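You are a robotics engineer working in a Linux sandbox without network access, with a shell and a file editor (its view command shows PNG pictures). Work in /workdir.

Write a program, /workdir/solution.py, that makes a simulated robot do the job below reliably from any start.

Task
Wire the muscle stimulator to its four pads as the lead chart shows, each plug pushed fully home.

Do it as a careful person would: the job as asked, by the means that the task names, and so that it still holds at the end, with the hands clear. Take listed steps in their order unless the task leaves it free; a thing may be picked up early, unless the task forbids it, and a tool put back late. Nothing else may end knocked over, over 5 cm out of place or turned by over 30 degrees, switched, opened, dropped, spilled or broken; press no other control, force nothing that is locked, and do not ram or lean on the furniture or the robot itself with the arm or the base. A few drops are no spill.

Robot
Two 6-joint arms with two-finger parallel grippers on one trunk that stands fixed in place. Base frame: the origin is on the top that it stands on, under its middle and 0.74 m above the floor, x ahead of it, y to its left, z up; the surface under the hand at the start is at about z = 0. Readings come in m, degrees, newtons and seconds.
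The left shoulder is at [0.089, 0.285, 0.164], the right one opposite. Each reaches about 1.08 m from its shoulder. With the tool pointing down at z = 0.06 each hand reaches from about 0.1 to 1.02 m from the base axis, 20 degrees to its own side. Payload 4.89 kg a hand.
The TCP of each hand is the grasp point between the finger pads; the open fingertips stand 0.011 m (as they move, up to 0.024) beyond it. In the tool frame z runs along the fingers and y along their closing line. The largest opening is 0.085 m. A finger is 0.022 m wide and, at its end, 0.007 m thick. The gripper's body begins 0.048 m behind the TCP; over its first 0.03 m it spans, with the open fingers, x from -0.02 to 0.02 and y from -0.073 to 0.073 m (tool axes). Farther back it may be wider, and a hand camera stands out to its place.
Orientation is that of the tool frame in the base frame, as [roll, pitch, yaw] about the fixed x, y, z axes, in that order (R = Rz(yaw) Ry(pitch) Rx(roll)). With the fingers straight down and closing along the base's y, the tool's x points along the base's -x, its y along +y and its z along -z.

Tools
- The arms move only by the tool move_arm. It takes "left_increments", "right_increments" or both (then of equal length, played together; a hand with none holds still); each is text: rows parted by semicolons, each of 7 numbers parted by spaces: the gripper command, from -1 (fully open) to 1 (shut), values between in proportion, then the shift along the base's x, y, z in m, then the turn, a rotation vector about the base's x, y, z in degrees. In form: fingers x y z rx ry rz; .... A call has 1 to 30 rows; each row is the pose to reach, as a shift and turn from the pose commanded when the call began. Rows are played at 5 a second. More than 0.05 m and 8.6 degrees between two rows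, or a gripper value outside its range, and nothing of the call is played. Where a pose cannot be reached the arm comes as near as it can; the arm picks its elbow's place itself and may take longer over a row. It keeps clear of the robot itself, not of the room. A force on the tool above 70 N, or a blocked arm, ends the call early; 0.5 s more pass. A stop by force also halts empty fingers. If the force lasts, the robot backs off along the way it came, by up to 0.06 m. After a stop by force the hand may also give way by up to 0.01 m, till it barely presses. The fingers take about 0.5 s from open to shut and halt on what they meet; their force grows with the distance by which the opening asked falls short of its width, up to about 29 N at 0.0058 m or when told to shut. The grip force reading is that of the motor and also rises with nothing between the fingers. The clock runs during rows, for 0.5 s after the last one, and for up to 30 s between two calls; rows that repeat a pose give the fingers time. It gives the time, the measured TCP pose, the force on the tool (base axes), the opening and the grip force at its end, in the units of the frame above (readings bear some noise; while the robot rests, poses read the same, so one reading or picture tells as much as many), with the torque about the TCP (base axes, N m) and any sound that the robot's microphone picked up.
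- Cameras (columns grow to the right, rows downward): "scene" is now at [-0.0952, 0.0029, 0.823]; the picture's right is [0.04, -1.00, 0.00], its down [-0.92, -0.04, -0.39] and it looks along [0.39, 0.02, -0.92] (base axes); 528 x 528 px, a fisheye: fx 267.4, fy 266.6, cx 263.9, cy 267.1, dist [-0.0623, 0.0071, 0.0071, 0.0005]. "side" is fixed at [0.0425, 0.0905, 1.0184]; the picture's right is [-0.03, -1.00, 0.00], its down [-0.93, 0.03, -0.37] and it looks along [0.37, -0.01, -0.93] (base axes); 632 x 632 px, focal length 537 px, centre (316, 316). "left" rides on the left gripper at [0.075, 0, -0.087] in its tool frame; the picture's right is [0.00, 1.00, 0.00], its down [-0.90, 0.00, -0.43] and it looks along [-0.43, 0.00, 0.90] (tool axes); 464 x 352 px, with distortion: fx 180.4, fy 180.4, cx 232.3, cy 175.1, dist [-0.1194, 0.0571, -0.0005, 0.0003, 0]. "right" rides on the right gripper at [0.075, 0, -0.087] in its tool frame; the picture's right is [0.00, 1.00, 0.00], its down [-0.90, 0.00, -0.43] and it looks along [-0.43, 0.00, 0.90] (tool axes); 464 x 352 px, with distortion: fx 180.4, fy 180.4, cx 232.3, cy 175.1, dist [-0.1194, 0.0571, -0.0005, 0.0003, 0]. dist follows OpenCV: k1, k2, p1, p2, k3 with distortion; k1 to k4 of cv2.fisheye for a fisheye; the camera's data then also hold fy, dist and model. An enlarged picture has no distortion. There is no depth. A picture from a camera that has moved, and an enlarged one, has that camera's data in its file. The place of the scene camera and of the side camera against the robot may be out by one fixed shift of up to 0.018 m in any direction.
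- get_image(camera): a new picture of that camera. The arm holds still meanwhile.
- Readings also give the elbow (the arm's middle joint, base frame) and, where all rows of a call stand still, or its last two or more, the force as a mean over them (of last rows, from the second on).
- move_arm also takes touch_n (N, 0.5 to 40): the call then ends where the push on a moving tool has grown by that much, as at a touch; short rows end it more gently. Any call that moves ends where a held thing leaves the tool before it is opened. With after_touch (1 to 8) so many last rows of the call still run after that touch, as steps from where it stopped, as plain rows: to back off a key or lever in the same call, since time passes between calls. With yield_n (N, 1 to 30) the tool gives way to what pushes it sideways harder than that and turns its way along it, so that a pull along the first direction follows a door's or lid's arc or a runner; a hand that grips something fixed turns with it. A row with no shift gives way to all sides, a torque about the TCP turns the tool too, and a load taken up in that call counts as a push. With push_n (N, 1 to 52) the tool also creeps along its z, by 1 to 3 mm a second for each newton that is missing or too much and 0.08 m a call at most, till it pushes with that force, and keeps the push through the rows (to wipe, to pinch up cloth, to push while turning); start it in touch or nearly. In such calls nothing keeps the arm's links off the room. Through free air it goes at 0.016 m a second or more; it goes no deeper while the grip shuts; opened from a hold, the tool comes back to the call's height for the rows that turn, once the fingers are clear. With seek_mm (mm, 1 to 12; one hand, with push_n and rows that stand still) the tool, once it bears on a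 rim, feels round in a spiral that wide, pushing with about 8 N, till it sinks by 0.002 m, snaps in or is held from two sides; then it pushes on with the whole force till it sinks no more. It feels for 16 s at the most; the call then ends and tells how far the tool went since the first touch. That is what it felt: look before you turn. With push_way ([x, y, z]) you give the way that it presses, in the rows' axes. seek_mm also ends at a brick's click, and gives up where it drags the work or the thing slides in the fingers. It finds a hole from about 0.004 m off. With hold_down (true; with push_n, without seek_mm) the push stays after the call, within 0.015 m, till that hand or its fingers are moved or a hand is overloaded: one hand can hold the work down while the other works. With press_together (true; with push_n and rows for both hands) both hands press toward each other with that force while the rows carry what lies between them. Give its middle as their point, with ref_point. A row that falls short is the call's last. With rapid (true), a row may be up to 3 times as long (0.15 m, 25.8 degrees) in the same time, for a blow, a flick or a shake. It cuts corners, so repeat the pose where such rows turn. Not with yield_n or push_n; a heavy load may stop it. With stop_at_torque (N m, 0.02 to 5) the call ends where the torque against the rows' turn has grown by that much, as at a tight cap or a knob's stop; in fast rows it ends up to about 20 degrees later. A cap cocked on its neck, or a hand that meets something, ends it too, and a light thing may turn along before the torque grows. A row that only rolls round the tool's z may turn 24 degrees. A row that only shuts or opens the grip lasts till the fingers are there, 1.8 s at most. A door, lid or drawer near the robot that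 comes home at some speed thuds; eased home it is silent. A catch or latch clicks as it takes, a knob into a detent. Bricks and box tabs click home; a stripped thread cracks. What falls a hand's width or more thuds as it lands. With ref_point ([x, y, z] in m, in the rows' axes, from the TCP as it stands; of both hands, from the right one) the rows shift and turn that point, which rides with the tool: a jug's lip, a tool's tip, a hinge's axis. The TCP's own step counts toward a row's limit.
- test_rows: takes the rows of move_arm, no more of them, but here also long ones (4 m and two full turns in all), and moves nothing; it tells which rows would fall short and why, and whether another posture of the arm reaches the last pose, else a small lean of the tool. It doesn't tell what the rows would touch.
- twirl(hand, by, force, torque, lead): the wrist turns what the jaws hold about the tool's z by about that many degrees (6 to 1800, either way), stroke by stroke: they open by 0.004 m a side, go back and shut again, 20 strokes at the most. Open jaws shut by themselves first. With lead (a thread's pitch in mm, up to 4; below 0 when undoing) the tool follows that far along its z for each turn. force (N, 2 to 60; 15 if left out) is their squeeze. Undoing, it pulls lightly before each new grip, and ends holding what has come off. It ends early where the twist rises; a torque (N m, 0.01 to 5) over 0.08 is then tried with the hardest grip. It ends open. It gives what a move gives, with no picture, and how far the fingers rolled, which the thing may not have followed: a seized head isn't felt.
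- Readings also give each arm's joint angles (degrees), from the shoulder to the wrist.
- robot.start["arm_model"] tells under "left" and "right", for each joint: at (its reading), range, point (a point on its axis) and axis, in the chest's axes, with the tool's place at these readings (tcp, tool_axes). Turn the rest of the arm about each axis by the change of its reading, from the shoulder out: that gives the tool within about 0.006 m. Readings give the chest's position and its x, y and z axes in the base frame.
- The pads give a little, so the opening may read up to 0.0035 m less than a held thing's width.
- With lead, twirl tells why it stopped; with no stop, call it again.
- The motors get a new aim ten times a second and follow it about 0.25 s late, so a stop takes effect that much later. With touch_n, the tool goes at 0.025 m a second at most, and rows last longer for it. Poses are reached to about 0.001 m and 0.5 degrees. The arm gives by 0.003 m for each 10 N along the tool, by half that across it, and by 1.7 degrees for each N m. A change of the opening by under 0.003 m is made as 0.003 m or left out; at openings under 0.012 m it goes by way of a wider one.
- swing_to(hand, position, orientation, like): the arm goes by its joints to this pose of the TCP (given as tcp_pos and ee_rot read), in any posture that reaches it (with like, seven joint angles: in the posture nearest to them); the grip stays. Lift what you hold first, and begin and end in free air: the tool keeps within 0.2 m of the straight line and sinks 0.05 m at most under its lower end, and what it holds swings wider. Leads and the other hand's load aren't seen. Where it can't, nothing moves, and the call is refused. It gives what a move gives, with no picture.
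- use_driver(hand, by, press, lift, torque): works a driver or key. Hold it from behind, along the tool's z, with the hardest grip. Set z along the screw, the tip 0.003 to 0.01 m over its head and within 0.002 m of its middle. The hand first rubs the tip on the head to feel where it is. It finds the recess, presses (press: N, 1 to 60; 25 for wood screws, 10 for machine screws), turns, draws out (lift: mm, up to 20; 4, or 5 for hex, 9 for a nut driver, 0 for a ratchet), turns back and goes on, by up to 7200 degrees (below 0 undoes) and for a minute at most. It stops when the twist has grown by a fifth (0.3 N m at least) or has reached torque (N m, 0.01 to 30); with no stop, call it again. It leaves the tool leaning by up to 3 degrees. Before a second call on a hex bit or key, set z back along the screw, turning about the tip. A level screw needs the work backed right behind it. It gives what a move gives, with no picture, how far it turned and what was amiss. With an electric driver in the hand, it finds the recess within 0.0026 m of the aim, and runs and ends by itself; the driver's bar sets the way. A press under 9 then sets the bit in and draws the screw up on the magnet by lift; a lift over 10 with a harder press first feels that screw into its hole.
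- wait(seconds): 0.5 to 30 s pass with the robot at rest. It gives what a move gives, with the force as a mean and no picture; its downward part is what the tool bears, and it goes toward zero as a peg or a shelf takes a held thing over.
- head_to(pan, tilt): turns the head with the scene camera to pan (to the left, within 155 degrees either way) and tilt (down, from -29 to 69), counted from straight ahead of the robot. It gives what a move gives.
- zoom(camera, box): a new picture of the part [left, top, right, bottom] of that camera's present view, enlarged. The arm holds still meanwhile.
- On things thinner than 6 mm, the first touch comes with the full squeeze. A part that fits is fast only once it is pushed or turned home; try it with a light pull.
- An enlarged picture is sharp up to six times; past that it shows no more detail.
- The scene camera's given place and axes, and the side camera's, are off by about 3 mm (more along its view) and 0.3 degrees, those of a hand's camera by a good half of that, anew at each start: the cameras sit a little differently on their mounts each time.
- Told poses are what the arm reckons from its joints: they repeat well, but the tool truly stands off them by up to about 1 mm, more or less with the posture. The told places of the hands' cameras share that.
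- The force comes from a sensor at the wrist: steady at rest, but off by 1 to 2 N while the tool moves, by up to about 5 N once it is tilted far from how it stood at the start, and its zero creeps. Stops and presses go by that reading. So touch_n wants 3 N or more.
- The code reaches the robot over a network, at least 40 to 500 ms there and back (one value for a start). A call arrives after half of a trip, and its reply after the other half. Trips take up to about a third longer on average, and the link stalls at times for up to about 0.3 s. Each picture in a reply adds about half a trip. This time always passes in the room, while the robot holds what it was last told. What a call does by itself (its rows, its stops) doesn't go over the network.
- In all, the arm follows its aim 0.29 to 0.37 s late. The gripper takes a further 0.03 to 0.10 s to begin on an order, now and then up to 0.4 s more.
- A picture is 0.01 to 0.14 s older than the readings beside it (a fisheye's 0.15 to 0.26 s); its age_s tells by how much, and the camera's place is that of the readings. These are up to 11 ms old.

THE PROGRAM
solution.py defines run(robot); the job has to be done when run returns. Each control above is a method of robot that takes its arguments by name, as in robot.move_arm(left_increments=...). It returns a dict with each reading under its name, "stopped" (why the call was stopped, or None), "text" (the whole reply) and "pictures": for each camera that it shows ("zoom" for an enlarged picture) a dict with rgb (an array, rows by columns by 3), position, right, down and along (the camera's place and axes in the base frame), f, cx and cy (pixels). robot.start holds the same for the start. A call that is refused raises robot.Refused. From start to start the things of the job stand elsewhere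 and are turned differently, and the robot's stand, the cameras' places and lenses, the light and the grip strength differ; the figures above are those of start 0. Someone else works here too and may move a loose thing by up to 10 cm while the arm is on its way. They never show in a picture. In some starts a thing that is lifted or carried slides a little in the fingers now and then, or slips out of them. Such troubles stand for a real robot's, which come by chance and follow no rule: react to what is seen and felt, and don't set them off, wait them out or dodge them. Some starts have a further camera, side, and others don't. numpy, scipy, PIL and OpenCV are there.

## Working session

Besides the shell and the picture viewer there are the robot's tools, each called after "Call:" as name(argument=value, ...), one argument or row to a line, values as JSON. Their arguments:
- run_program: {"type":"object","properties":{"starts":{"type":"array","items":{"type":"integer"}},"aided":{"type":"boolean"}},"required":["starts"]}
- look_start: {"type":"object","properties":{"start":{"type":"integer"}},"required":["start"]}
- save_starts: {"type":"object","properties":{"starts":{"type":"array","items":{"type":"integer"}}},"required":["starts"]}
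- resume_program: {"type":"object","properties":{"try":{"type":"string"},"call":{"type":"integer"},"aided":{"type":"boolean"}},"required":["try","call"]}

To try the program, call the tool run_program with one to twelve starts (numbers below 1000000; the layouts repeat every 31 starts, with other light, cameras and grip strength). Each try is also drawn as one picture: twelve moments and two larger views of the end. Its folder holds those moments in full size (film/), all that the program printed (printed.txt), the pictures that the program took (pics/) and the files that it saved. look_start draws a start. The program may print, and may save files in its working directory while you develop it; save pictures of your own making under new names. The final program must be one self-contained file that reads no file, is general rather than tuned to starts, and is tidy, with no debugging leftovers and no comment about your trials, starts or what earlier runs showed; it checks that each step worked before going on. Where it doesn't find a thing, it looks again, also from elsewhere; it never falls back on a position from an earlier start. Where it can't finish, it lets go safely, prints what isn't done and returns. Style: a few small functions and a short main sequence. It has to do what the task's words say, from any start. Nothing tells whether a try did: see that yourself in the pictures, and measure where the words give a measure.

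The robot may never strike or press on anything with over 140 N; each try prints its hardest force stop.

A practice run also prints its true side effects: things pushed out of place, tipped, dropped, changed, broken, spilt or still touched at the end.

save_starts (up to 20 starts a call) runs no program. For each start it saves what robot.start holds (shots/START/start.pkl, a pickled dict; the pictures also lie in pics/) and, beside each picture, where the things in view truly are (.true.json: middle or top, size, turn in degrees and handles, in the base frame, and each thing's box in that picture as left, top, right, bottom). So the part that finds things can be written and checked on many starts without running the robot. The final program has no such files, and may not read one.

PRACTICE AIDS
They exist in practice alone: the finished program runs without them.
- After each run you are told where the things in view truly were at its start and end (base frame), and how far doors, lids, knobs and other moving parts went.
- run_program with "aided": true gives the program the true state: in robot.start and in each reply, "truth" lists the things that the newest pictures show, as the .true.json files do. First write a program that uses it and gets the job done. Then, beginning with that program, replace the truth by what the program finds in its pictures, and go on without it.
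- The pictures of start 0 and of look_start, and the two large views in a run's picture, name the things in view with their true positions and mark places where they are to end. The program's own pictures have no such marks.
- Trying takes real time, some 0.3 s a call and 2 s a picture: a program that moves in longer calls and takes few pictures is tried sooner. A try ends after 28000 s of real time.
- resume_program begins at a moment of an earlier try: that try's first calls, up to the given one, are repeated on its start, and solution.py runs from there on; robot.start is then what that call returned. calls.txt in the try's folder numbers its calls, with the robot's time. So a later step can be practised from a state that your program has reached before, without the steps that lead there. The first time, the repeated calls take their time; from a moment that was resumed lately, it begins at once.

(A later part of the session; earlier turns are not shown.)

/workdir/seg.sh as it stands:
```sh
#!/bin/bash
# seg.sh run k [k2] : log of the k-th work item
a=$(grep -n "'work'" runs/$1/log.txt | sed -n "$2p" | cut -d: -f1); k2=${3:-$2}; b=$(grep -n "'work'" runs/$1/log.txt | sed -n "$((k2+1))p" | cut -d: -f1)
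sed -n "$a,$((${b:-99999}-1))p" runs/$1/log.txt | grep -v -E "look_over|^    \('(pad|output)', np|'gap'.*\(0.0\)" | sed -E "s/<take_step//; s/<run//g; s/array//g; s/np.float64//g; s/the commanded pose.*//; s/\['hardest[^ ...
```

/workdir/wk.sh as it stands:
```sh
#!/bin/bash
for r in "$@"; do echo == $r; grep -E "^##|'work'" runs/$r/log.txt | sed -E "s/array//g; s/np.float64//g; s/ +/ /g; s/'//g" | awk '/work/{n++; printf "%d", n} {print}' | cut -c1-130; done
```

```bash
cd /workdir; for r in 113 76 35; do ./wk.sh 046_start$r; done; W=170 ./seg.sh 046_start113 1 | head -12;  W=170 ./seg.sh 046_start76 1 | head -12; grep -n -B6 -A4 "passed its limit" runs/046_start113/log.txt | cut -c1-200; grep -n -B6 -A4 "forearm on" runs/046_start113/log.txt | cut -c1-200
```

```text
== 046_start113
1 (work, red, [pad, output], slide_back, ([0.286, 0.444, 0. , 9. ]), ((0.045),))
2 (work, red, [pad, output], move_lead, ([ 0.114 , 0.1375, 0. , 160. ]), )
## red lead: the right arm did not get there: stopped in row 17 (right hand): the force on the tool passed its limit at 70 N (the 
3 (work, red, [pad, output], move_lead, ([ 0.144, 0.136, 0. , 20. ]), )
4 (work, red, [pad, output], plug_in, ([ 0.1215, 0.022 , 0. , 170. ]), (pad, left, 48))
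5 (work, red, [output], move_lead, ([ 0.2805, 0.0685, 0. , 210. ]), )
6 (work, red, [output], plug_in, ([ 0.444, -0.044, 0. , 240. ]), (output, left, -12))
7 (work, green, [pad, output], move_lead, ([ 0.51 , 0.6325, 0. , 20. ]), )
8 (work, green, [pad, output], plug_in, ([ 0.204, 0.073, 0. , 180. ]), (pad, left, 36))
9 (work, green, [output], plug_in, ([ 0.1575, 0.0025, 0. , 220. ]), (output, left, 7))
10 (work, blue, [pad, output], move_lead, ([ 0.384, 0.022, 0. , 160. ]), )
11 (work, blue, [pad, output], plug_in, ([ 0.2565, -0.038 , 0. , 180. ]), (pad, right, 48))
12 (work, blue, [output], move_lead, ([ 0.234, 0.016, 0. , 230. ]), )
13 (work, blue, [output], plug_in, ([ 0.5295, -0.0335, 0. , 330. ]), (output, right, -20))
## blue lead: the right arm did not get there: stopped in row 3 (right hand): the arm was blocked (forearm on something outside); 
14 (work, blue, [output], plug_in, ([ 0.5295, -0.0335, 0. , 330. ]), (output, right, -20))
## blue lead: the right arm did not get there: None
15 (work, blue, [output], move_lead, ([ 0.495 , -0.0155, 0. , 150. ]), )
16 (work, blue, [output], plug_in, ([ 0.45 , -0.059, 0. , 330. ]), (output, right, -20))
## blue lead: there is no room to put its plug in
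17 (work, yellow, [pad, output], move_lead, ([ 0.3015, 0.6955, 0. , 40. ]), )
18 (work, yellow, [pad, output], move_lead, ([ 0.552 , 0.0085, 0. , 110. ]), )
19 (work, yellow, [pad, output], plug_in, ([ 0.2025, -0.068 , 0. , 210. ]), (pad, right, 42))
20 (work, yellow, [output], move_lead, ([ 0.2205, -0.029 , 0. , 260. ]), )
21 (work, yellow, [output], plug_in, ([ 0.528, -0.074, 0. , 340. ]), (output, right, -5))
22 (work, blue, [output], plug_in, ([ 0.459, -0.08 , 0. , 310. ]), (output, right, -20))
## blue lead: there is no room to put its plug in
23 (work, blue, [output], move_lead, ([ 0.4185, -0.0425, 0. , 130. ]), )
24 (work, blue, [output], plug_in, ([ 0.3735, -0.062 , 0. , 340. ]), (output, right, -20))
== 046_start76
1 (work, red, [pad, output], slide_back, ([0.334, 0.442, 0. , 3. ]), ((0.02),))
2 (work, red, [pad, output], move_lead, ([ 0.1515, 0.1435, 0. , 40. ]), )
3 (work, green, [pad, output], move_lead, ([ 0.228 , 0.5395, 0. , 140. ]), )
4 (work, yellow, [pad, output], move_lead, ([ 0.1875, 0.6655, 0. , 150. ]), )
5 (work, red, [pad, output], move_lead, ([ 0.4125, 0.052 , 0. , 90. ]), )
6 (work, red, [pad, output], plug_in, ([ 0.1845, -0.047 , 0. , 180. ]), (pad, right, 42))
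7 (work, red, [output], move_lead, ([ 0.231, -0.044, 0. , 70. ]), )
8 (work, red, [output], move_lead, ([ 0.153, -0.05 , 0. , 290. ]), )
9 (work, red, [output], plug_in, ([ 0.1965, 0.01 , 0. , 240. ]), (output, left, 7))
10 (work, green, [pad, output], move_lead, ([0.648 , 0.0565, 0. , 0. ]), )
11 (work, green, [pad, output], move_lead, ([ 0.1605, 0.2335, 0. , 150. ]), )
12 (work, green, [pad, output], plug_in, ([ 0.2325, -0.0545, 0. , 210. ]), (pad, right, 48))
## green lead: something lies in the way of the fingers
13 (work, green, [pad, output], plug_in, ([ 0.234 , -0.0545, 0. , 210. ]), (pad, right, 48))
## green lead: something lies in the way of the fingers
14 (work, blue, [pad, output], move_lead, ([ 0.5175, 0.004 , 0. , 90. ]), )
15 (work, blue, [pad, output], plug_in, ([ 0.1545, -0.0665, 0. , 260. ]), (pad, right, 48))
16 (work, blue, [output], plug_in, ([ 0.0945, -0.0695, 0. , 260. ]), (output, left, -12))
17 (work, yellow, [pad, output], move_lead, ([ 0.5415, -0.056 , 0. , 90. ]), )
18 (work, yellow, [pad, output], plug_in, ([ 0.12, -0.11, 0. , 270. ]), (pad, right, 36))
19 (work, yellow, [output], move_lead, ([ 0.147 , -0.0245, 0. , 290. ]), )
20 (work, yellow, [output], plug_in, ([ 0.159, -0.05 , 0. , 230. ]), (output, left, -12))
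21 (work, green, [pad, output], plug_in, ([ 0.3285, 0.013 , 0. , 160. ]), (pad, left, 42))
22 (work, green, [output], move_lead, ([ 0.2595, -0.0515, 0. , 300. ]), )
23 (work, green, [output], plug_in, ([ 0.2085, 0.0085, 0. , 260. ]), (output, left, -12))
## green lead: there is no room to hold the stimulator
## green lead: there is no room to move it
24## no lead can be worked on
## green lead: there is no room to move it
25## no lead can be worked on
## green lead: there is no room to move it
26## no lead can be worked on
## green lead: there is no room to move it
27## no lead can be worked on
## green lead: there is no room to move it
28## no lead can be worked on
## green lead: there is no room to move it
29## no lead can be worked on
== 046_start35
1 (work, green, [pad, output], move_lead, ([ 0.231 , 0.4645, 0. , 160. ]), )
2 (work, red, [pad, output], move_lead, ([ 0.5235, -0.026 , 0. , 20. ]), )
3 (work, red, [pad, output], plug_in, ([ 0.228, -0.137, 0. , 230. ]), (pad, right, 48))
4 (work, red, [output], move_lead, ([ 0.1995, -0.0665, 0. , 290. ]), )
5 (work, red, [output], plug_in, ([ 0.1425, -0.116 , 0. , 280. ]), (output, right, 7))
## red lead: there is no room to take it
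6 (work, green, [pad, output], plug_in, ([ 0.45 , 0.1015, 0. , 340. ]), (pad, right, 48))
7 (work, green, [output], plug_in, ([ 0.4215, 0.0325, 0. , 300. ]), (output, right, 7))
## red lead: there is no room to take it
8 (work, blue, [pad, output], plug_in, ([ 0.126, 0.007, 0. , 170. ]), (pad, left, 48))
## red lead: there is no room to take it
9 (work, blue, [output], plug_in, ([ 0.1275, -0.053 , 0. , 220. ]), (output, right, 7))
## red lead: there is no room to take it
10 (work, yellow, [pad, output], move_lead, ([ 0.36 , 0.5995, 0. , 70. ]), )
11 (work, yellow, [pad, output], plug_in, ([ 0.225, -0.041, 0. , 170. ]), (pad, left, 42))
12 (work, yellow, [output], plug_in, ([ 0.2025, -0.014 , 0. , 230. ]), (output, right, 7))
 ('work', 'red', ['pad', 'output'], 'slide_back', ([0.286, 0.444, 0. , 9. ]), ((0.045),))
27 t56 travel<slide_back r [0.2 0.2909 0.4502] [-161, 26, -54] F [-0.1, -1.0, -0.8] w 0.0 34.8 
28 t61 travel<slide_back r [0.2033 0.3794 0.0824] [-120, -4, 3] F [0.7, -1.7, -1.5] w 0.0 35.3 
29 t64 slide_back r [0.2021 0.4318 0.0527] [-120, -4, 3] F [0.2, -2.4, -1.4] w 0.0 34.7 
30 t67 slide_back r [0.219 0.435 0.0539] [-120, -4, 3] F [-0.6, -1.9, -1.4] w 0.0 34.7 row 8 (right hand): TOUCH; the 
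31 t71 slide_back r [0.2601 0.4418 0.0578] [-120, -3, 3] F [-11.5, -3.7, -1.2] w 0.0 33.0 
32 t73 grip<release<let_go r [0.26 0.4418 0.0575] [-120, -3, 3] F [-0.6, -2.1, -1.6] w 0.026 0.1 
33 t76 let_go<withdraw r [0.2666 0.3981 0.1529] [-120, -4, 3] F [0.7, -2.3, -2.0] w 0.026 0.0 
34 t81 travel<retire<withdraw r [0.1772 0.1968 0.5465] [-169, 24, -67] F [-0.1, -0.8, -0.6] w 0.026 0.1 
35 t85 travel<retire<withdraw r [-0.04 -0.214 0.6714] [-180, 0, -100] F [0.2, -0.3, 0.2] w 0.026 0.0 
 ('landing', 'right', ([ 0.114 , 0.1375, 0. , 160. ]), (0, 0), (0.0363137659729073), (([0.165, 0.035, 0. , 0. ]), 180))
 ('state', {'red': [], 'blue': [], 'yellow': [], 'green': []})
 ('work', 'red', ['pad', 'output'], 'slide_back', ([0.334, 0.442, 0. , 3. ]), ((0.02),))
26 t42 travel<slide_back l [0.3755 0.2919 0.3811] [159, -25, -126] F [-0.2, 1.1, 0.0] w 0.0 25.1 
27 t47 travel<slide_back l [0.2304 0.5525 0.1155] [116, -5, 4] F [0.4, -0.6, -0.2] w 0.0 24.4 
28 t48 travel<slide_back l [0.222 0.5522 0.07 ] [110, -2, 10] F [0.2, -1.3, 0.3] w 0.0 25.1 
29 t51 slide_back l [0.232 0.4977 0.0501] [110, -2, 10] F [0.0, -0.5, -0.2] w 0.0 24.5 
30 t54 slide_back l [0.2611 0.4993 0.0496] [110, -2, 10] F [0.2, -1.4, 0.1] w 0.0 24.9 row 12 (left hand): TOUCH; the 
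31 t56 slide_back l [0.2811 0.5019 0.0517] [110, -2, 9] F [-8.7, 5.0, 0.6] w 0.0 24.2 
32 t58 grip<release<let_go l [0.28 0.5024 0.0513] [110, -2, 9] F [-2.0, 0.1, -1.2] w 0.0255 0.2 
33 t60 let_go<withdraw l [0.2745 0.546 0.1388] [110, -2, 10] F [0.1, -1.0, -0.4] w 0.026 0.0 
34 t65 travel<retire<withdraw l [0.3778 0.2835 0.3735] [155, -28, -116] F [-0.1, 1.5, -1.2] w 0.026 0.1 
35 t70 travel<retire<withdraw l [-0.0228 0.1949 0.6608] [-180, -2, 106] F [0.1, -0.4, 0.0] w 0.026 0.1 
36 t70 travel<retire<withdraw l [-0.0392 0.213 0.6724] [180, 0, 100] F [0.0, 0.0, -0.2] w 0.026 0.1 
70-44 z020 look<pinch<move_lead right real 91
71-45 t107 grip<take<pinch r [0.1158 0.1385 0.0243] [180, 0, 163] F [0.1, -0.1, 0.9] w 0.0015 37.3   
72-46 t109 pinch<move_lead<take_step r [0.1159 0.1385 0.029 ] [180, 0, 163] F [0.2, 0.2, -0.2] w 0.0015 37.5   
73-47 t111 move_lead<take_step<run r [0.1157 0.138  0.2033] [-180, 0, 163] F [-0.1, -0.4, -0.3] w 0.0015 37.2   
74-48 t113 move_lead<take_step<run r [0.1159 0.1385 0.3717] [-180, 0, 163] F [-0.4, -0.5, -0.3] w 0.0015 37.7   
75-49 t116 move_lead<take_step<run r [0.1164 0.1383 0.5399] [-180, 0, 163] F [-0.1, -0.7, -0.5] w 0.0015 37.8   
76:50 t120 move_lead<take_step<run r [0.3242 0.0653 0.3452] [-180, 0, -180] F [-0.2, -0.3, -0.2] w 0.0012 43.1  ['stops so far: 1, the hardest at 70 N'] row 17 (right hand): the force on the tool pass
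77:## red lead: the right arm did not get there: stopped in row 17 (right hand): the force on the tool passed its limit at 70 N (the readings are from after the stop); the commanded pose is now the me
78-51 t121 put_back<withdraw<take_step r [0.3242 0.0652 0.375 ] [-180, 0, -180] F [0.0, -0.1, -0.7] w 0.0015 37.7  ['stops so far: 1, the hardest at 70 N'] 
79-52 t125 travel<put_back<withdraw r [0.1163 0.1384 0.064 ] [180, 0, 163] F [-0.4, -1.1, -0.7] w 0.0015 37.5  ['stops so far: 1, the hardest at 70 N'] 
80-53 t128 put_back<withdraw<take_step r [0.1153 0.1387 0.0271] [180, 0, 163] F [0.4, -0.2, 0.6] w 0.0015 37.0  ['stops so far: 1, the hardest at 70 N'] 
81-54 t130 grip<release<let_go r [0.1153 0.1387 0.0271] [180, 0, 163] F [0.2, 0.0, 0.5] w 0.026 0.1  ['stops so far: 1, the hardest at 70 N'] 
554-    ('output', np.float32(0.63))
555-    ('state', {'red': ['output', 'pad'], 'blue': ['pad'], 'yellow': [], 'green': ['output', 'pad']})
556-    ('work', 'blue', ['output'], 'plug_in', array([  0.5295,  -0.0335,   0.    , 330.    ]), ('output', 'right', -20))
557-388 t937 travel<pick_plug<plug_in r [0.4702 0.0277 0.2285] [174, 15, -43] F [0.0, -0.9, 0.4] w 0.0257 0.0  ['stops so far: 1, the hardest at 70 N'] 
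558-389 t939 travel<pick_plug<plug_in r [ 0.5465 -0.0429  0.1103] [-180, 20, -30] F [0.2, -1.0, 1.1] w 0.0257 0.0  ['stops so far: 1, the hardest at 70 N'] 
559-390 z102 look<sight<pick_plug right real 1214
560:391 t942 come_down<pick_plug<plug_in r [ 0.5241 -0.0231  0.0782] [-179, 19, -27] F [0.1, -1.2, 0.0] w 0.0257 0.0  ['hardest press of base, trunk or arm so far: 74 N', 'stops so far: 2, the hardest
561:## blue lead: the right arm did not get there: stopped in row 3 (right hand): the arm was blocked (forearm on something outside); the commanded pose is now the measured one
562-392 t944 grip<release<let_go r [ 0.5242 -0.0232  0.0782] [-179, 19, -27] F [-0.1, -1.0, 0.0] w 0.0257 0.0  ['hardest press of base, trunk or arm so far: 74 N', 'stops so far: 2, the hardest at 70 
563-393 t946 let_go<withdraw<take_step r [ 0.5377 -0.0319  0.1962] [-179, 19, -27] F [0.2, -0.7, 0.0] w 0.0257 0.0  ['hardest press of base, trunk or arm so far: 74 N', 'stops so far: 2, the hardest a
564-394 t950 rise<retire<withdraw r [ 0.5381 -0.0311  0.2599] [-179, 19, -27] F [-0.1, -0.7, 0.1] w 0.0257 0.1  ['hardest press of base, trunk or arm so far: 74 N', 'stops so far: 2, the hardest at 70
565-395 t955 travel<retire<withdraw r [-0.0252 -0.1799  0.662 ] [179, 0, -96] F [0.4, -0.8, 0.6] w 0.0257 0.1  ['hardest press of base, trunk or arm so far: 74 N', 'stops so far: 2, the hardest at 70 
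```

```bash
cd /workdir && wc -l src/*.py && cat src/p0_head.py src/p2_arm.py
```

```text
    84 src/p0_head.py
   367 src/p1_vision.py
   204 src/p2_arm.py
   362 src/p3_scene.py
   511 src/p4_plugs.py
   358 src/p5_cords.py
   139 src/p6_main.py
  2025 total
"""Wire the muscle stimulator to its four pads as the lead chart shows.

The head camera surveys the table and reads the chart. The right hand seats each lead's plugs,
first in the pad, then in the output, aiming with its own camera. A lead that it cannot take
where it lies is carried by its cord to a free place first. Lengths are in m, angles in degrees.
"""
from contextlib import suppress
from dataclasses import dataclass, field
from functools import partial
from itertools import islice, product

import cv2
import numpy as np
from scipy import ndimage
from scipy.optimize import least_squares, linear_sum_assignment
from scipy.sparse.csgraph import dijkstra
from scipy.spatial import cKDTree
from scipy.spatial.distance import cdist
from scipy.spatial.transform import Rotation

X, Y, UP = np.eye(3)

HUES = {'red': -30, 'blue': 113, 'yellow': -80, 'green': -163}
CHROMA = {'red': 0.8, 'blue': 0.75, 'yellow': 0.9, 'green': 0.47}
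GLYPHS = {'A': '01110 01110 01010 01010 11011 11111 11011', 'B': '11110 11011 11011 11110 11011 11011 11111',
          'C': '01110 11011 11010 11000 11000 11011 01110', 'D': '11110 11011 11011 11011 11011 11011 11110'}

PIN, BODY, PLUG_RADIUS, FILLET, CORD = 0.014, 0.0282, 0.006, 0.001, 0.5
SLEEVE, SLEEVE_RADII = 0.01, (0.004, 0.0028)
BOARD, BOARD_TOP = (-0.075, 0.075, -0.11, 0.11), 0.008
DISC_RADIUS, DISC_TOP, HOLE_RADIUS = 0.0289, 0.01, 0.0023
PADS = np.array([[u, v, 0.028] for u in (0.037, -0.037) for v in (0.045, -0.045)])
CASE, CASE_TOP = (-0.055, 0.055, -0.1, 0.1), 0.074
LABEL, DISPLAY = (-0.02, 0.0435, -0.0878, 0.0878), (-0.0136, 0.0152, -0.0002, 0.08)
SOCKETS = np.array([[-0.055, v, 0.036] for v in (0.066, 0.022, -0.022, -0.066)])
HOME = 0.002
THINGS = {'pad': 'pad board', 'output': 'muscle stimulator'}
SHAPES = {'pad': (BOARD, BOARD_TOP), 'output': (CASE, CASE_TOP)}


class Trouble(Exception):
    """A step did not work."""


# ---------------------------------------------------------------- geometry

def unit(v):
    return v / np.linalg.norm(v, axis=-1, keepdims=True)


def turn(axis, degrees):
    return Rotation.from_rotvec(np.asarray(axis) * degrees, degrees=True).as_matrix()


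def angle_of(R):
    return np.degrees(np.arccos(np.clip((np.trace(R) - 1) / 2, -1, 1)))


def heading(degrees):
    return turn(UP, degrees)[:, 0]


def tilted(pose):
    return turn(UP, pose[3]) @ turn([*pose[4:], 0, 0, 0][:3], 1)


def placed(pose, points):
    """Base-frame places of points of a thing whose pose is (x, y, z, yaw), or that with roll and pitch."""
    return np.asarray(points) @ tilted(pose).T + pose[:3]


def grid(low, high, step):
    """Points (x, y) of a rectangle, x along the rows."""
    return np.stack(np.meshgrid(*(np.arange(a, b + step / 2, step) for a, b in zip(low, high)), indexing='ij'), -1)


def at_height(xy, z):
    return np.concatenate([xy, np.full(np.shape(xy)[:-1] + (1,), z)], -1)


def inside(u, v, box):
    return (u > box[0]) & (u < box[1]) & (v > box[2]) & (v < box[3])


# ---------------------------------------------------------------- the arms

SHOULDER, UPPER_ARM, FOREARM, SIDESTEP, WRIST, TOOL = np.array([0.06, -0.42, 0.164]), 0.425, 0.392, 0.134, 0.1, 0.242
MIRROR = {'right': np.array([1, 1, 1]), 'left': np.array([1, -1, 1])}
LIMITS = np.array([[-160, 160], [-85, 100], [12, 163], [-58, 265], [15, 165], [-168, 168]])
OTHER = {'right': 'left', 'left': 'right'}
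LINK_CAPS = np.array([0, 0, 0, 0.012])
PARK = np.array([80, -15, 45, 30, 90, 0])
FINGERTIP, PAD_HALF = 0.0235, 0.011
LENS_PLACE, LENS_AXES = np.array([0.075, 0, -0.087]), np.array([[0, -0.9, -0.43], [1, 0, 0], [0, -0.43, 0.9]])
# Balls (x, y, z, radius) that cover the nearly shut hand and its camera, in the tool frame.
HAND_BALLS = np.array([(x, side * y, z, r) for side in (1, -1) for x, y, z, r in (
    (0.006, 0.017, 0.018, 0.005), (-0.006, 0.017, 0.018, 0.005), (0, 0.014, 0.005, 0.01), (0, 0.019, -0.01, 0.012),
    (0, 0.03, -0.03, 0.016), (0, 0.038, -0.05, 0.018), (0, 0.048, -0.07, 0.019))] + [
    (0.081, 0, -0.1, 0.026), (0.05, 0, -0.125, 0.02), (-0.016, 0, -0.06, 0.02), (0, 0, -0.1, 0.04), (0, 0, -0.14, 0.04),
    (0, 0, -0.19, 0.042)])
FINGER_BALLS = HAND_BALLS[:, 2] > 0
KNUCKLE_EDGES = np.array([(0.0165, y, z, 0) for y in (0.019, -0.019) for z in np.linspace(-0.06, -0.02, 11)])


def ball_chain(start, end, radius, count):
    return np.c_[np.linspace(start, end, count), np.full(count, radius)]


POST_BALLS = np.vstack([ball_chain([0, 0, 0.02], [-0.1, 0, 0.8], 0.03, 20), [[0.035, 0, 0.085, 0.03]]])


def forward(hand, q):
    """The TCP pose at these joint angles, and balls covering the arm's outer links and its base."""
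    pan, lift, elbow, pitch, swing, roll = np.radians(q)
    out, side = np.array([np.cos(pan), np.sin(pan), 0]), np.array([-np.sin(pan), np.cos(pan), 0])
    joint = SHOULDER + UPPER_ARM * (np.sin(lift) * out + np.cos(lift) * UP)
    wrist = joint + FOREARM * (np.sin(lift + elbow) * out + np.cos(lift + elbow) * UP)
    slope = lift + elbow - pitch
    ahead, below = np.cos(slope) * out - np.sin(slope) * UP, -np.sin(slope) * out - np.cos(slope) * UP
    flange = wrist + SIDESTEP * side + WRIST * ahead
    z = np.sin(swing) * below + np.cos(swing) * side
    x = -np.cos(roll) * ahead - np.sin(roll) * np.cross(z, ahead)
    links = np.vstack([ball_chain(flange, flange - WRIST * ahead, 0.045, 3),
                       ball_chain(wrist + 0.07 * side, wrist - 0.013 * side, 0.045, 3),
                       ball_chain(wrist, joint, 0.045, 8), ball_chain(joint, joint + 0.147 * side, (0.058, 0.07, 0.097), 3),
                       ball_chain(joint + 0.138 * side, SHOULDER + 0.138 * side, 0.052, 8)[1:-1]])
    base = np.vstack([ball_chain(SHOULDER * [1, 1, 0], SHOULDER - 0.1 * UP, 0.075, 2),
                      ball_chain(SHOULDER - 0.06 * UP, SHOULDER + 0.02 * UP, 0.06, 3),
                      ball_chain(SHOULDER + 0.05 * side, SHOULDER + 0.136 * side, 0.058, 4)])
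    m = MIRROR[hand]
    R = np.c_[x * m, np.cross(z * m, x * m), z * m]
    return ((flange + TOOL * z) * m, R), links * np.r_[m, 1], base * np.r_[m, 1]


def hand_balls(pose, balls=HAND_BALLS):
    return np.c_[balls[:, :3] @ pose[1].T + pose[0], balls[:, 3]]


def arm_balls(hand, q):
    pose, links, base = forward(hand, q)
    return np.vstack([hand_balls(pose), links, base + [0, 0, 0, 0.003]])


def strictly(gap):
    """A gap that the robot itself keeps, where falling short counts for much more."""
    return np.minimum(gap, 6 * gap)


def arms_apart(ours, theirs):
    """The room between one arm's balls and each set of the other's; the hands may come closer than the links."""
    gaps = cdist(theirs.reshape(-1, 4)[:, :3], ours[:, :3]).reshape(-1, len(ours), len(ours)) - theirs[..., 3:] - ours[:, 3]
    gaps[:, :len(HAND_BALLS), :len(HAND_BALLS)] += 0.016
    return strictly(gaps.min((1, 2)) - 0.028)


def gaps_between(ours, theirs):
    """For each of our balls, the gap to the nearest of theirs."""
    return (cdist(ours[:, :3], theirs[:, :3]) - theirs[:, 3]).min(1) - ours[:, 3]


def inverse(hand, pose):
    """Joint angles for a TCP pose, elbow up, or None."""
    p, x, z = (v * MIRROR[hand] for v in (pose[0], pose[1][:, 0], pose[1][:, 2]))
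    flange = p - TOOL * z - SHOULDER
    if np.hypot(*flange[:2]) <= SIDESTEP:
        return None
    pan = np.arctan2(flange[1], flange[0]) - np.arcsin(SIDESTEP / np.hypot(*flange[:2]))
    out, side = np.array([np.cos(pan), np.sin(pan), 0]), np.array([-np.sin(pan), np.cos(pan), 0])
    slope = np.arctan2(-z @ out, -z[2])
    ahead = np.cos(slope) * out - np.sin(slope) * UP
    wrist = flange - SIDESTEP * side - WRIST * ahead
    cosine = (wrist @ wrist - UPPER_ARM ** 2 - FOREARM ** 2) / (2 * UPPER_ARM * FOREARM)
    if abs(cosine) > 1:
        return None
    elbow = np.arccos(cosine)
    lift = np.arctan2(wrist @ out, wrist[2]) - np.arctan2(FOREARM * np.sin(elbow), UPPER_ARM + FOREARM * cosine)
    q = np.degrees([pan, lift, elbow, lift + elbow - slope, np.arccos(np.clip(z @ side, -1, 1)),
                    np.arctan2(-x @ np.cross(z, ahead), -x @ ahead)])
    return q if ((q > LIMITS[:, 0]) & (q < LIMITS[:, 1])).all() else None


def spin(hand, pose):
    """How far the joints have turned the hand about the vertical at a pose."""
    q = inverse(hand, pose)
    return 0 if q is None else q[0] - q[5]


def shifted(pose, by):
    return pose[0] + by, pose[1]


def between(a, b, share):
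    turning = Rotation.from_matrix(b[1] @ a[1].T).as_rotvec(degrees=True)
    return a[0] + share * (b[0] - a[0]), turn(turning, share) @ a[1]


def rows_apart(a, b, step):
    return max(np.linalg.norm(a[0] - b[0]) / step, angle_of(a[1] @ b[1].T) / 7)


def straight(start, end, step):
    """Poses along a straight line, one for each row."""
    count = max(1, int(np.ceil(rows_apart(start, end, step))))
    return [between(start, end, k / count) for k in range(1, count + 1)]


def through(corners, step):
    """Poses from corner to corner; each corner is repeated, so that it is not cut."""
    return [pose for a, b in zip(corners, corners[1:]) for pose in straight(a, b, step) + [b]]


def swung(hand, start, end, step):
    """Poses on the way from one set of joint angles to another, one for each row."""
    probe = [forward(hand, q)[0] for q in np.linspace(start, end, 13)]
    count = int(np.ceil(12.5 * max(rows_apart(a, b, step) for a, b in zip(probe, probe[1:]))))
    return [forward(hand, q)[0] for q in np.linspace(start, end, count + 1)[1:]]


class Arm:
    """One arm, with its latest readings, the sounds of this step, balls that cover it and the pose it was last told."""

    def __init__(self, robot, hand):
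        self.robot, self.hand, self.heard = robot, hand, ''
        self.read(robot.start)
        self.told, self.opening, self.bracing = self.pose, min(self.width, 0.085), False
        self.taken_at, self.anchor, self.docked, self.lens_shift = None, None, False, 0

    def read(self, reply):
        def value(name):
            return np.array(reply[f'{self.hand}_{name}'])
        self.pose = value('tcp_pos'), Rotation.from_euler('xyz', value('ee_rot'), degrees=True).as_matrix()
        self.q, self.width, self.force = np.delete(value('joint angles'), 2), value('width'), value('wrist_force')
        self.stopped = reply['stopped']
        self.heard += reply['text'].partition('heard:')[2].partition('\n')[0]
        self.balls = arm_balls(self.hand, self.q)

    def play(self, poses, at_once=20, **options):
        """Go through these poses, so many in each call; False if the arm was stopped or fell short."""
        for first in range(0, len(poses), at_once):
            part, start = poses[first:first + at_once], self.told
            rows = [[1 - self.opening / 0.0425, *(p - start[0]),
                     *Rotation.from_matrix(R @ start[1].T).as_rotvec(degrees=True)] for p, R in part]
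            text = '; '.join(' '.join(f'{number:.5f}' for number in row) for row in rows)
            try:
                self.read(self.robot.move_arm(**{f'{self.hand}_increments': text}, **options))
            except self.robot.Refused as refusal:
                raise Trouble(f'a move of the {self.hand} arm was refused: {refusal}') from refusal
            load, (p, R) = np.linalg.norm(self.force), part[-1]
            if self.stopped or np.linalg.norm(self.pose[0] - p) > 0.003 + 0.0004 * load \
                    or angle_of(self.pose[1] @ R.T) > 3 + 0.1 * load:
                self.told = self.pose
                return False
            self.told = between(part[-1], self.pose, 0.25 if load < 2.5 else 0)
        return True

    def follow(self, poses, **options):
        if not self.play(poses, **options):
            raise Trouble(f'the {self.hand} arm did not get there: {self.stopped}')

    def go(self, pose, step=0.04, **options):
        self.follow(straight(self.told, pose, step), **options)

    def grip(self, opening):
        self.opening = opening
        self.play([self.told])

    def take(self, anchor):
        """Shut the fingers on a lead whose other end is plugged in at this anchor, if any."""
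        self.taken_at, self.anchor = self.pose, anchor
        self.grip(0)

    def release(self, opening):
        self.grip(opening)
        self.taken_at, self.anchor, self.docked = None, None, False

    def look(self, at=None, zoom=1.0):
        """An undistorted picture from the hand camera: all of its view, or enlarged round a point."""
        lens, (p, R) = self.robot.start['pictures'][self.hand], self.pose
        size = np.array(lens['rgb'].shape[1::-1])
        middle = size / 2
        if at is not None:
            ray = (R.T @ (at - p) - LENS_PLACE) @ LENS_AXES
            middle = np.clip(lens['f'] * ray[:2] / ray[2] + middle, size / zoom / 2, size - size / zoom / 2)
        box = np.r_[middle - size / zoom / 2, middle + size / zoom / 2]
        pic = self.robot.zoom(camera=self.hand, box=np.round(box).astype(int).tolist())['pictures']['zoom']
        return dict(pic, position=pic['position'] + self.lens_shift * R[:, 1])
```

```bash
cd /workdir && cat src/p3_scene.py
```

```text
# ---------------------------------------------------------------- the scene

@dataclass
class Lead:
    """A line of the chart, with the ends ('pad', 'output') that were put in and what has been tried so far.

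    An end is done once it has been heard to snap in, unless it is seen to stand out by a gap afterwards.
    """
    colour: str
    output: int
    letter: str
    pad: int
    seated: set = field(default_factory=set)
    snapped: set = field(default_factory=set)
    gaps: dict = field(default_factory=dict)
    landings: list = field(default_factory=list)
    setbacks: list = field(default_factory=list)
    grips_tried: list = field(default_factory=list)
    braces_tried: list = field(default_factory=list)
    tries: int = 0
    snags: int = 0
    tugs: int = 0
    moved: bool = False

    def undone(self):
        return [end for end in THINGS if end not in self.snapped or self.gaps.get(end, 0) > HOME]


@dataclass
class Scene:
    """What the head camera shows. Marks are the points of the table that have a lead's colour."""
    eye: np.ndarray
    arms: dict
    leads: list
    poses: dict
    first: 'Scene' = None
    wall: float = 9.0
    clutter: np.ndarray = None
    marks: dict = field(default_factory=dict)
    cords: dict = field(default_factory=dict)
    plugs: dict = field(default_factory=dict)
    obstacles: list = field(default_factory=list)
    braces: dict = field(default_factory=dict)

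    def hole(self, lead, end):
        """Where this end of the lead belongs, and the way that it goes in."""
        pose = self.poses[end]
        if end == 'pad':
            return placed(pose, PADS[lead.pad]), -UP
        return placed(pose, SOCKETS[lead.output]), heading(pose[3])

    def by_the_board(self, xy):
        """Which places lie on the board's side of the table, and not on the stimulator's."""
        return abs(xy[..., 1] - self.poses['pad'][1]) < abs(xy[..., 1] - self.poses['output'][1])

    def seated_body(self, lead, end, length):
        hole, way = self.hole(lead, end)
        return hole - np.linspace(0.004, length, 8)[:, None] * way

    def anchor(self, lead):
        """Where the cord leaves the seated plug of a half-wired lead; None for any other lead."""
        return self.seated_body(lead, *lead.seated, BODY + SLEEVE)[-1] if len(lead.seated) == 1 else None

    def shadow(self, points):
        """The points of the table that these points hide from the head camera."""
        return (self.eye + (points - self.eye) * self.eye[2] / (self.eye[2] - points[..., 2:]))[..., :2]

    def cover(self, end):
        """The points of the table that the board or the stimulator stands on or hides."""
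        box, top = SHAPES[end]
        return self.shadow(np.vstack([footprint(self.poses[end], box, z) for z in np.linspace(0, top, 5)]))

    def map_obstacles(self):
        """List what stands on the table, each as the points that it covers and its height."""
        board, case = self.poses['pad'], self.poses['output']
        found = [(self.clutter, 0.2), (footprint(case, CASE), CASE_TOP), (footprint(board, BOARD), BOARD_TOP),
                 (np.vstack([ring(pad, 0.012, 12)[0] for pad in placed(board, PADS)]), PADS[0, 2])]
        for lead in self.leads:
            for end in lead.seated.difference(lead.undone()):
                body = self.seated_body(lead, end, 0.045)
                found.append((np.vstack([ring(point, PLUG_RADIUS, 6)[0] for point in body]), body[-1, 2] + PLUG_RADIUS))
        self.obstacles = [(cKDTree(points[:, :2]), top) for points, top in found if len(points)]
        self.braces = {}

    def gap_to(self, balls):
        """The least gap between these balls and what stands on the table."""
        gaps = []
        for tree, top in self.obstacles:
            beside, above = tree.query(balls[:, :2])[0], balls[:, 2] - top
            gaps.append(np.where(beside < 0.0036, above, np.hypot(beside, np.maximum(above, 0))) - balls[:, 3])
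        return np.min(gaps)


def footprint(pose, box, z=0):
    return placed(pose, at_height(grid(box[::2], box[1::2], 0.005), z).reshape(-1, 3))


def distance_to(xy, points, most=1.0):
    """How far each of the places xy lies from the nearest of the points, on the table."""
    if not len(points):
        return np.full(np.shape(xy)[:-1], most)
    tree = cKDTree(np.asarray(points)[:, :2])
    return np.minimum(tree.query(np.asarray(xy)[..., :2], distance_upper_bound=most)[0], most)


def near(xy, points, distance):
    return distance_to(xy, points, distance) < distance


class Head:
    """The camera on the robot's head."""

    def __init__(self, robot):
        self.robot, self.lens, self.chart, self.first = robot, None, None, None
        self.shift, self.calibrated = np.zeros(3), False

    def corrected(self, pic):
        return dict(pic, position=pic['position'] + self.shift)

    def correct(self, shift):
        """Take the camera to stand off its told place by this shift, and forget what was surveyed before."""
        self.shift, self.first = shift, None
        self.lens, self.chart = self.corrected(self.lens), self.corrected(self.chart)

    def aim(self, pan):
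        self.robot.head_to(pan=pan, tilt=67)
        self.lens = self.corrected(self.robot.get_image(camera='scene')['pictures']['scene'])

    def look(self, points):
        """An undistorted picture that takes in these points."""
        pixels = project(self.lens, points)
        middle, half = (pixels.min(0) + pixels.max(0)) / 2, np.ptp(pixels, axis=0).max() / 2
        box = np.clip([middle - half, middle + half], 0, self.lens['rgb'].shape[1::-1]).ravel()
        return self.corrected(self.robot.zoom(camera='scene', box=np.round(box).astype(int).tolist())['pictures']['zoom'])

    def look_over(self, xs, ys):
        return self.look([[x, y, 0] for x in np.linspace(*xs, 3) for y in np.linspace(*ys, 3)])

    def behind_chart(self, xy):
        """Which places on the table the chart hides."""
        sheet = np.linalg.inv(chart_sheet(find_bars(self.chart)))
        spots = cv2.perspectiveTransform(project(self.chart, at_height(xy, 0)), sheet)
        return inside(spots[..., 0], spots[..., 1], (-0.3, 1.3, -2.5, 3.6))


def find_wall(view, xy):
    """The y of the dark crease at the foot of a wall to the left, if there is one."""
    profile = np.median(view[xy[:, 0, 0] > 0.25].mean(-1), 0)
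    dip = (ndimage.gaussian_filter1d(profile, 12) - ndimage.gaussian_filter1d(profile, 2)) * (xy[0, :, 1] > 0.5)
    return xy[0, dip.argmax(), 1] if dip.max() > 0.1 else 9.0


def large_parts(mask, gap, area, step):
    """The parts of a mask, joined over this gap, that cover at least this area."""
    parts, _ = ndimage.label(cv2.dilate(np.uint8(mask), disc(gap, step)))
    return (np.bincount(parts.ravel(), mask.ravel())[parts] * step ** 2 > area) & (parts > 0)


def long_parts(mask, gap, length, step):
    """The parts of a mask, joined over this gap, that reach over at least this length."""
    parts, _ = ndimage.label(cv2.dilate(np.uint8(mask), disc(gap, step)))
    spans = [np.hypot(*(np.array(parts[box].shape) * step - gap)) for box in ndimage.find_objects(parts)]
    return np.array([0, *spans])[parts] > length


def find_clutter(view, step, known):
    """Mask of whatever else stands on the table, with all that it hides."""
    edges = (ndimage.gaussian_gradient_magnitude(view.mean(-1), 0.002 / step) > 15 * step) & ~known
    edges &= large_parts(edges, 0.012, 0.0006, step)
    border = int(0.05 / step)
    closed = cv2.morphologyEx(np.pad(np.uint8(edges), border), cv2.MORPH_CLOSE, disc(0.06, step))
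    closed[-border:] = closed[:, :border] = 1
    filled = ndimage.binary_fill_holes(closed)[border:-border, border:-border]
    return filled & large_parts(filled, step, 0.003, step)


def find_flats(pics):
    """Poses of the board, which takes the leads' pad ends, and of the stimulator."""
    poses = {}
    for end, low, high, least in ('pad', (0.1, -0.3), (0.55, 0.6), 0.45), ('output', (0.2, -0.1), (0.5, 0.7), 0.35):
        found = (find_flat(pics, end, low, high, range(-most, most + 1, 3), least) for most in (45, 87))
        poses[end] = next((pose for pose in found if pose is not None), None)
        if poses[end] is None:
            raise Trouble(f'the {THINGS[end]} is not in view')
    return poses


def find_leads(scene, masks, xy, step):
    """Note the marks, the cord and the loose plugs of each lead, each spot with the height of what it lies on."""
    board = scene.shadow(footprint(scene.poses['pad'], BOARD, BOARD_TOP))
    for colour, mask in masks.items():
        mask = mask * long_parts(mask > 0.5, 0.009, 0.044, step)
        scene.marks[colour], scene.cords[colour], scene.plugs[colour] = xy[mask > 0.5], [], []
        lead = next(lead for lead in scene.leads if lead.colour == colour)
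        if len(scene.marks[colour]):
            crop = ndimage.find_objects(cv2.dilate(np.uint8(mask > 0.5), disc(0.02, step)))[0]
            seated = [spot for end in lead.seated for spot in scene.shadow(scene.seated_body(lead, end, 0.05))]
            cord = find_cord(mask[crop], xy[crop], step, range(0, 180, 10), 0.015)
            slant = (scene.marks[colour].mean(0) - scene.eye[:2]) / scene.eye[2]
            plugs = find_plugs(mask[crop], xy[crop], step, range(0, 360, 10), slant)
            scene.cords[colour] = [spot for spot in cord if not near(spot, seated, 0.05) and not near(spot, plugs, 0.03)]
            scene.plugs[colour] = [plug for plug in plugs if not near(plug, seated, 0.02)][:2 - len(lead.seated)]
            for spot in scene.cords[colour] + scene.plugs[colour]:
                spot[2] = BOARD_TOP * near(spot, board, 0.004)


def check_seats(head, scene, end, leads):
    """Measure how deep these leads' plugs sit at this end; those that are gone count as loose again."""
    pose, box = scene.poses[end], BOARD if end == 'pad' else (-0.12, 0.06, -0.11, 0.11)
    pic = head.look(footprint(pose, box, 0.04))
    scene.poses[end] = fit_flat(pic, end, pose)
    for lead in leads:
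        lead.gaps[end] = seat_gap(pic, lead.colour, *scene.hole(lead, end))
        if lead.gaps[end] is None:
            del lead.gaps[end]
            lead.seated.discard(end)
            lead.snapped.discard(end)
    scene.poses[end] = pose


def survey(head, arms, leads):
    """Find everything on the table; both arms have to be parked."""
    pics = [head.look_over((0.02, 0.66), (y - 0.24, y + 0.24)) for y in (-0.24, 0.22, 0.7)]
    scene, step = Scene(pics[0]['position'], arms, leads, find_flats(pics)), 0.0015
    popped = any('pop' in arm.heard for arm in arms.values())
    for end in THINGS:
        if doubtful := [lead for lead in leads if end in lead.seated and (popped or end in lead.undone())]:
            check_seats(head, scene, end, doubtful)
    for arm in arms.values():
        arm.heard = ''
    xy = grid((0.0, -0.5), (0.66, 1.0), step)
    view = top_view(pics, at_height(xy, 0.004))
    scene.wall = find_wall(view, xy)
    bases = near(xy, scene.shadow(np.vstack([forward(hand, PARK)[2][:, :3] for hand in MIRROR])), 0.11)
    post = near(xy, scene.shadow(POST_BALLS[[0, 1, 2, -1], :3]), 0.07)
    label = near(xy, scene.shadow(footprint(scene.poses['output'], LABEL, CASE_TOP)), 0.008)
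    things = near(xy, np.vstack([scene.cover(end) for end in THINGS]), 0.025)
    masks = {colour: lead_mask(view, colour, step) * ~label for colour in HUES}
    masks['blue'] *= ~near(xy, scene.shadow(np.vstack([forward(hand, PARK)[2][3:, :3] for hand in MIRROR])), 0.085)
    coloured = cv2.dilate(np.uint8(sum(masks.values()) > 0.5), disc(0.022, step)) > 0
    clutter = head.behind_chart(xy) | find_clutter(
        view, step, bases | post | things | coloured | (xy[..., 1] > scene.wall - 0.03))
    scene.clutter = xy[::4, ::4][clutter[::4, ::4]]
    scene.first = head.first = head.first or scene
    scene.clutter = np.unique(np.vstack([scene.clutter, scene.first.clutter]), axis=0)
    find_leads(scene, {colour: mask * ~clutter * (xy[..., 1] < scene.wall + 0.01) for colour, mask in masks.items()},
               xy, step)
    scene.map_obstacles()
    return scene


def look_at_chart(head):
    """An enlarged picture of the lead chart."""
    for y in (0.15, -0.1, 0.4, -0.35):
        wide = head.look_over((0.45, 0.9), (y - 0.28, y + 0.28))
        with suppress(Trouble):
            corners = np.float32([[[-0.4, -2.5], [1.4, -2.5], [-0.4, 4], [1.4, 4]]])
            pixels = cv2.perspectiveTransform(corners, chart_sheet(find_bars(wide)))[0] - [wide['cx'], wide['cy']]
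            return head.look(wide['position'] + wide['along'] * wide['f'] + pixels @ [wide['right'], wide['down']])
    raise Trouble('the lead chart is not in view')


def read_wiring(head):
    """The leads as the chart lists them, each with its output and its pad."""
    head.chart = look_at_chart(head)
    board = find_flats([head.look_over((0.02, 0.66), (y - 0.24, y + 0.24)) for y in (-0.1, 0.35)])['pad']
    letters = read_pads(head.look(footprint(board, 1.15 * np.array(BOARD))), board)
    return [Lead(colour, output, letter, letters.index(letter))
            for output, (colour, letter) in enumerate(read_chart(head.chart))]


# ---------------------------------------------------------------- keeping clear

def clearance(scene, hand, pose, alone=False):
    """The least gap, at this pose, between the arm and the scene, itself and (unless alone) the other arm."""
    q = inverse(hand, pose)
    if q is None:
        return -1
    (_, links, base), tool = forward(hand, q), hand_balls(pose)
    balls, wide = np.vstack([tool, links]), np.vstack([tool, links + LINK_CAPS])
    own = min(gaps_between(balls[:len(tool) + 6], base).min() - 0.032, gaps_between(tool, links[8:]).min() - 0.03,
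              (LIMITS[2, 1] - 4.3 - q[2]) / 200)
    gaps = [strictly(own), scene.wall - 0.005 - (balls[:, 1] + balls[:, 3]).max(), scene.gap_to(wide),
            np.subtract(*np.vstack([tool[~FINGER_BALLS], wide[len(tool):]])[:, 2:].T).min() + 0.01,
            gaps_between(balls, POST_BALLS).min()]
    if not alone:
        gaps.append(arms_apart(np.vstack([balls, base]), scene.arms[OTHER[hand]].balls)[0])
    return min(gaps)


def room(scene, hand, *poses):
    return min(clearance(scene, hand, pose) for pose in poses)


def best_of(options, gap_of, enough=0.015, least=0.002):
    """Of (cost, option) pairs, the option with the most room for its cost; None if none has room."""
    best, score = None, -np.inf
    for cost, option in sorted(options, key=lambda pair: pair[0]):
        if enough - cost <= score:
            break
        gap = min(gap_of(option), enough)
        if gap > least and gap - cost > score:
            best, score = option, gap - cost
    return best


def ways(arm, stops):
    """(cost, joint angles) of ways through these stops: direct, raised or swung out at the ends, or round by the front."""
    for detours in product([(0, 0), (0, 10), (0, 20), (0, 35), (15, 5), (30, 15)], repeat=2):
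        first, last = (q - [out, rise, 0, rise / 2, 0, 0] for q, (out, rise) in zip((stops[0], stops[-1]), detours))
        yield np.sum(detours) / 4000, [stops[0], first, *stops[1:-1], last, stops[-1]]
    ends = [forward(arm.hand, q)[0] for q in (stops[0], stops[-1])]
    for *p, (_, R) in product((0.25, 0.37, 0.5), (-0.3, -0.15, 0, 0.15), (0.2, 0.3, 0.42), ends):
        hub = np.array(p) * MIRROR[arm.hand]
        if (q := inverse(arm.hand, (hub, R))) is not None:
            yield sum(np.linalg.norm(hub - end[0]) for end in ends) / 70, [stops[0], q, stops[-1]]


def travel(arm, scene, goal, via=(), step=0.045, least=-0.005):
    """Swing the arm to a pose by the shortest way that passes everything and leaves a held lead's cord slack."""
    stops = [inverse(arm.hand, pose) for pose in (arm.told, *via, goal)]
    stops[0] = arm.q if stops[0] is None else stops[0]
    if any(q is None for q in stops):
        raise Trouble(f'that is out of the {arm.hand} arm\'s reach')

    def path(corners):
        return [pose for a, b in zip(corners, corners[1:]) for pose in swung(arm.hand, a, b, step)] or [goal]

    def gap(corners):
        least_gap, floor = 1, min(arm.told[0][2], goal[0][2]) - 0.04
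        for pose in path(corners):
            if least_gap > least and min(np.linalg.norm(pose[0] - end[0]) for end in (arm.told, goal)) > 0.03:
                slack = 1 if arm.anchor is None else CORD - np.linalg.norm(pose[0] - arm.anchor)
                least_gap = min(least_gap, clearance(scene, arm.hand, pose), pose[0][2] - floor, slack)
        return least_gap
    corners = best_of(ways(arm, stops), gap, 0.02, least)
    if corners is None:
        raise Trouble(f'the {arm.hand} arm has no clear way there')
    arm.follow(path(corners))


def rise(arm, scene):
    """Raise the hand from among the wired cords. One that has caught on it is felt, and slackened till it drops off."""
    for roll in (0, 0, 20, -40, 0):
        p, R = arm.told
        lift, floor = max(0.26 - p[2], 0), min(clearance(scene, arm.hand, arm.told), 0) - 0.002
        tops = [(p + share * lift * (UP + ahead * X), turn(R[:, 0], roll) @ R)
                for share, ahead in product((1, 0.7, 0.4), (0, 0.3, 0.7))]
        top = next((top for top in tops if room(scene, arm.hand, *straight(arm.told, top, 0.02)) > floor), None)
        if top is None or lift < 0.02 or arm.play(straight(arm.told, top, 0.005), 30, touch_n=3.5) or not arm.stopped:
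            return
        DEBUG.append(('caught', arm.told[0]))
        arm.play(straight(arm.told, between(arm.told, (p, R), min(0.04 / max(arm.told[0][2] - p[2], 0.001), 1)), 0.01))


def retire(arm, scene):
    """Take an empty hand to where it parks."""
    if any(lead.seated for lead in scene.leads):
        rise(arm, scene)
    travel(arm, scene, forward(arm.hand, PARK)[0], least=-9)
```

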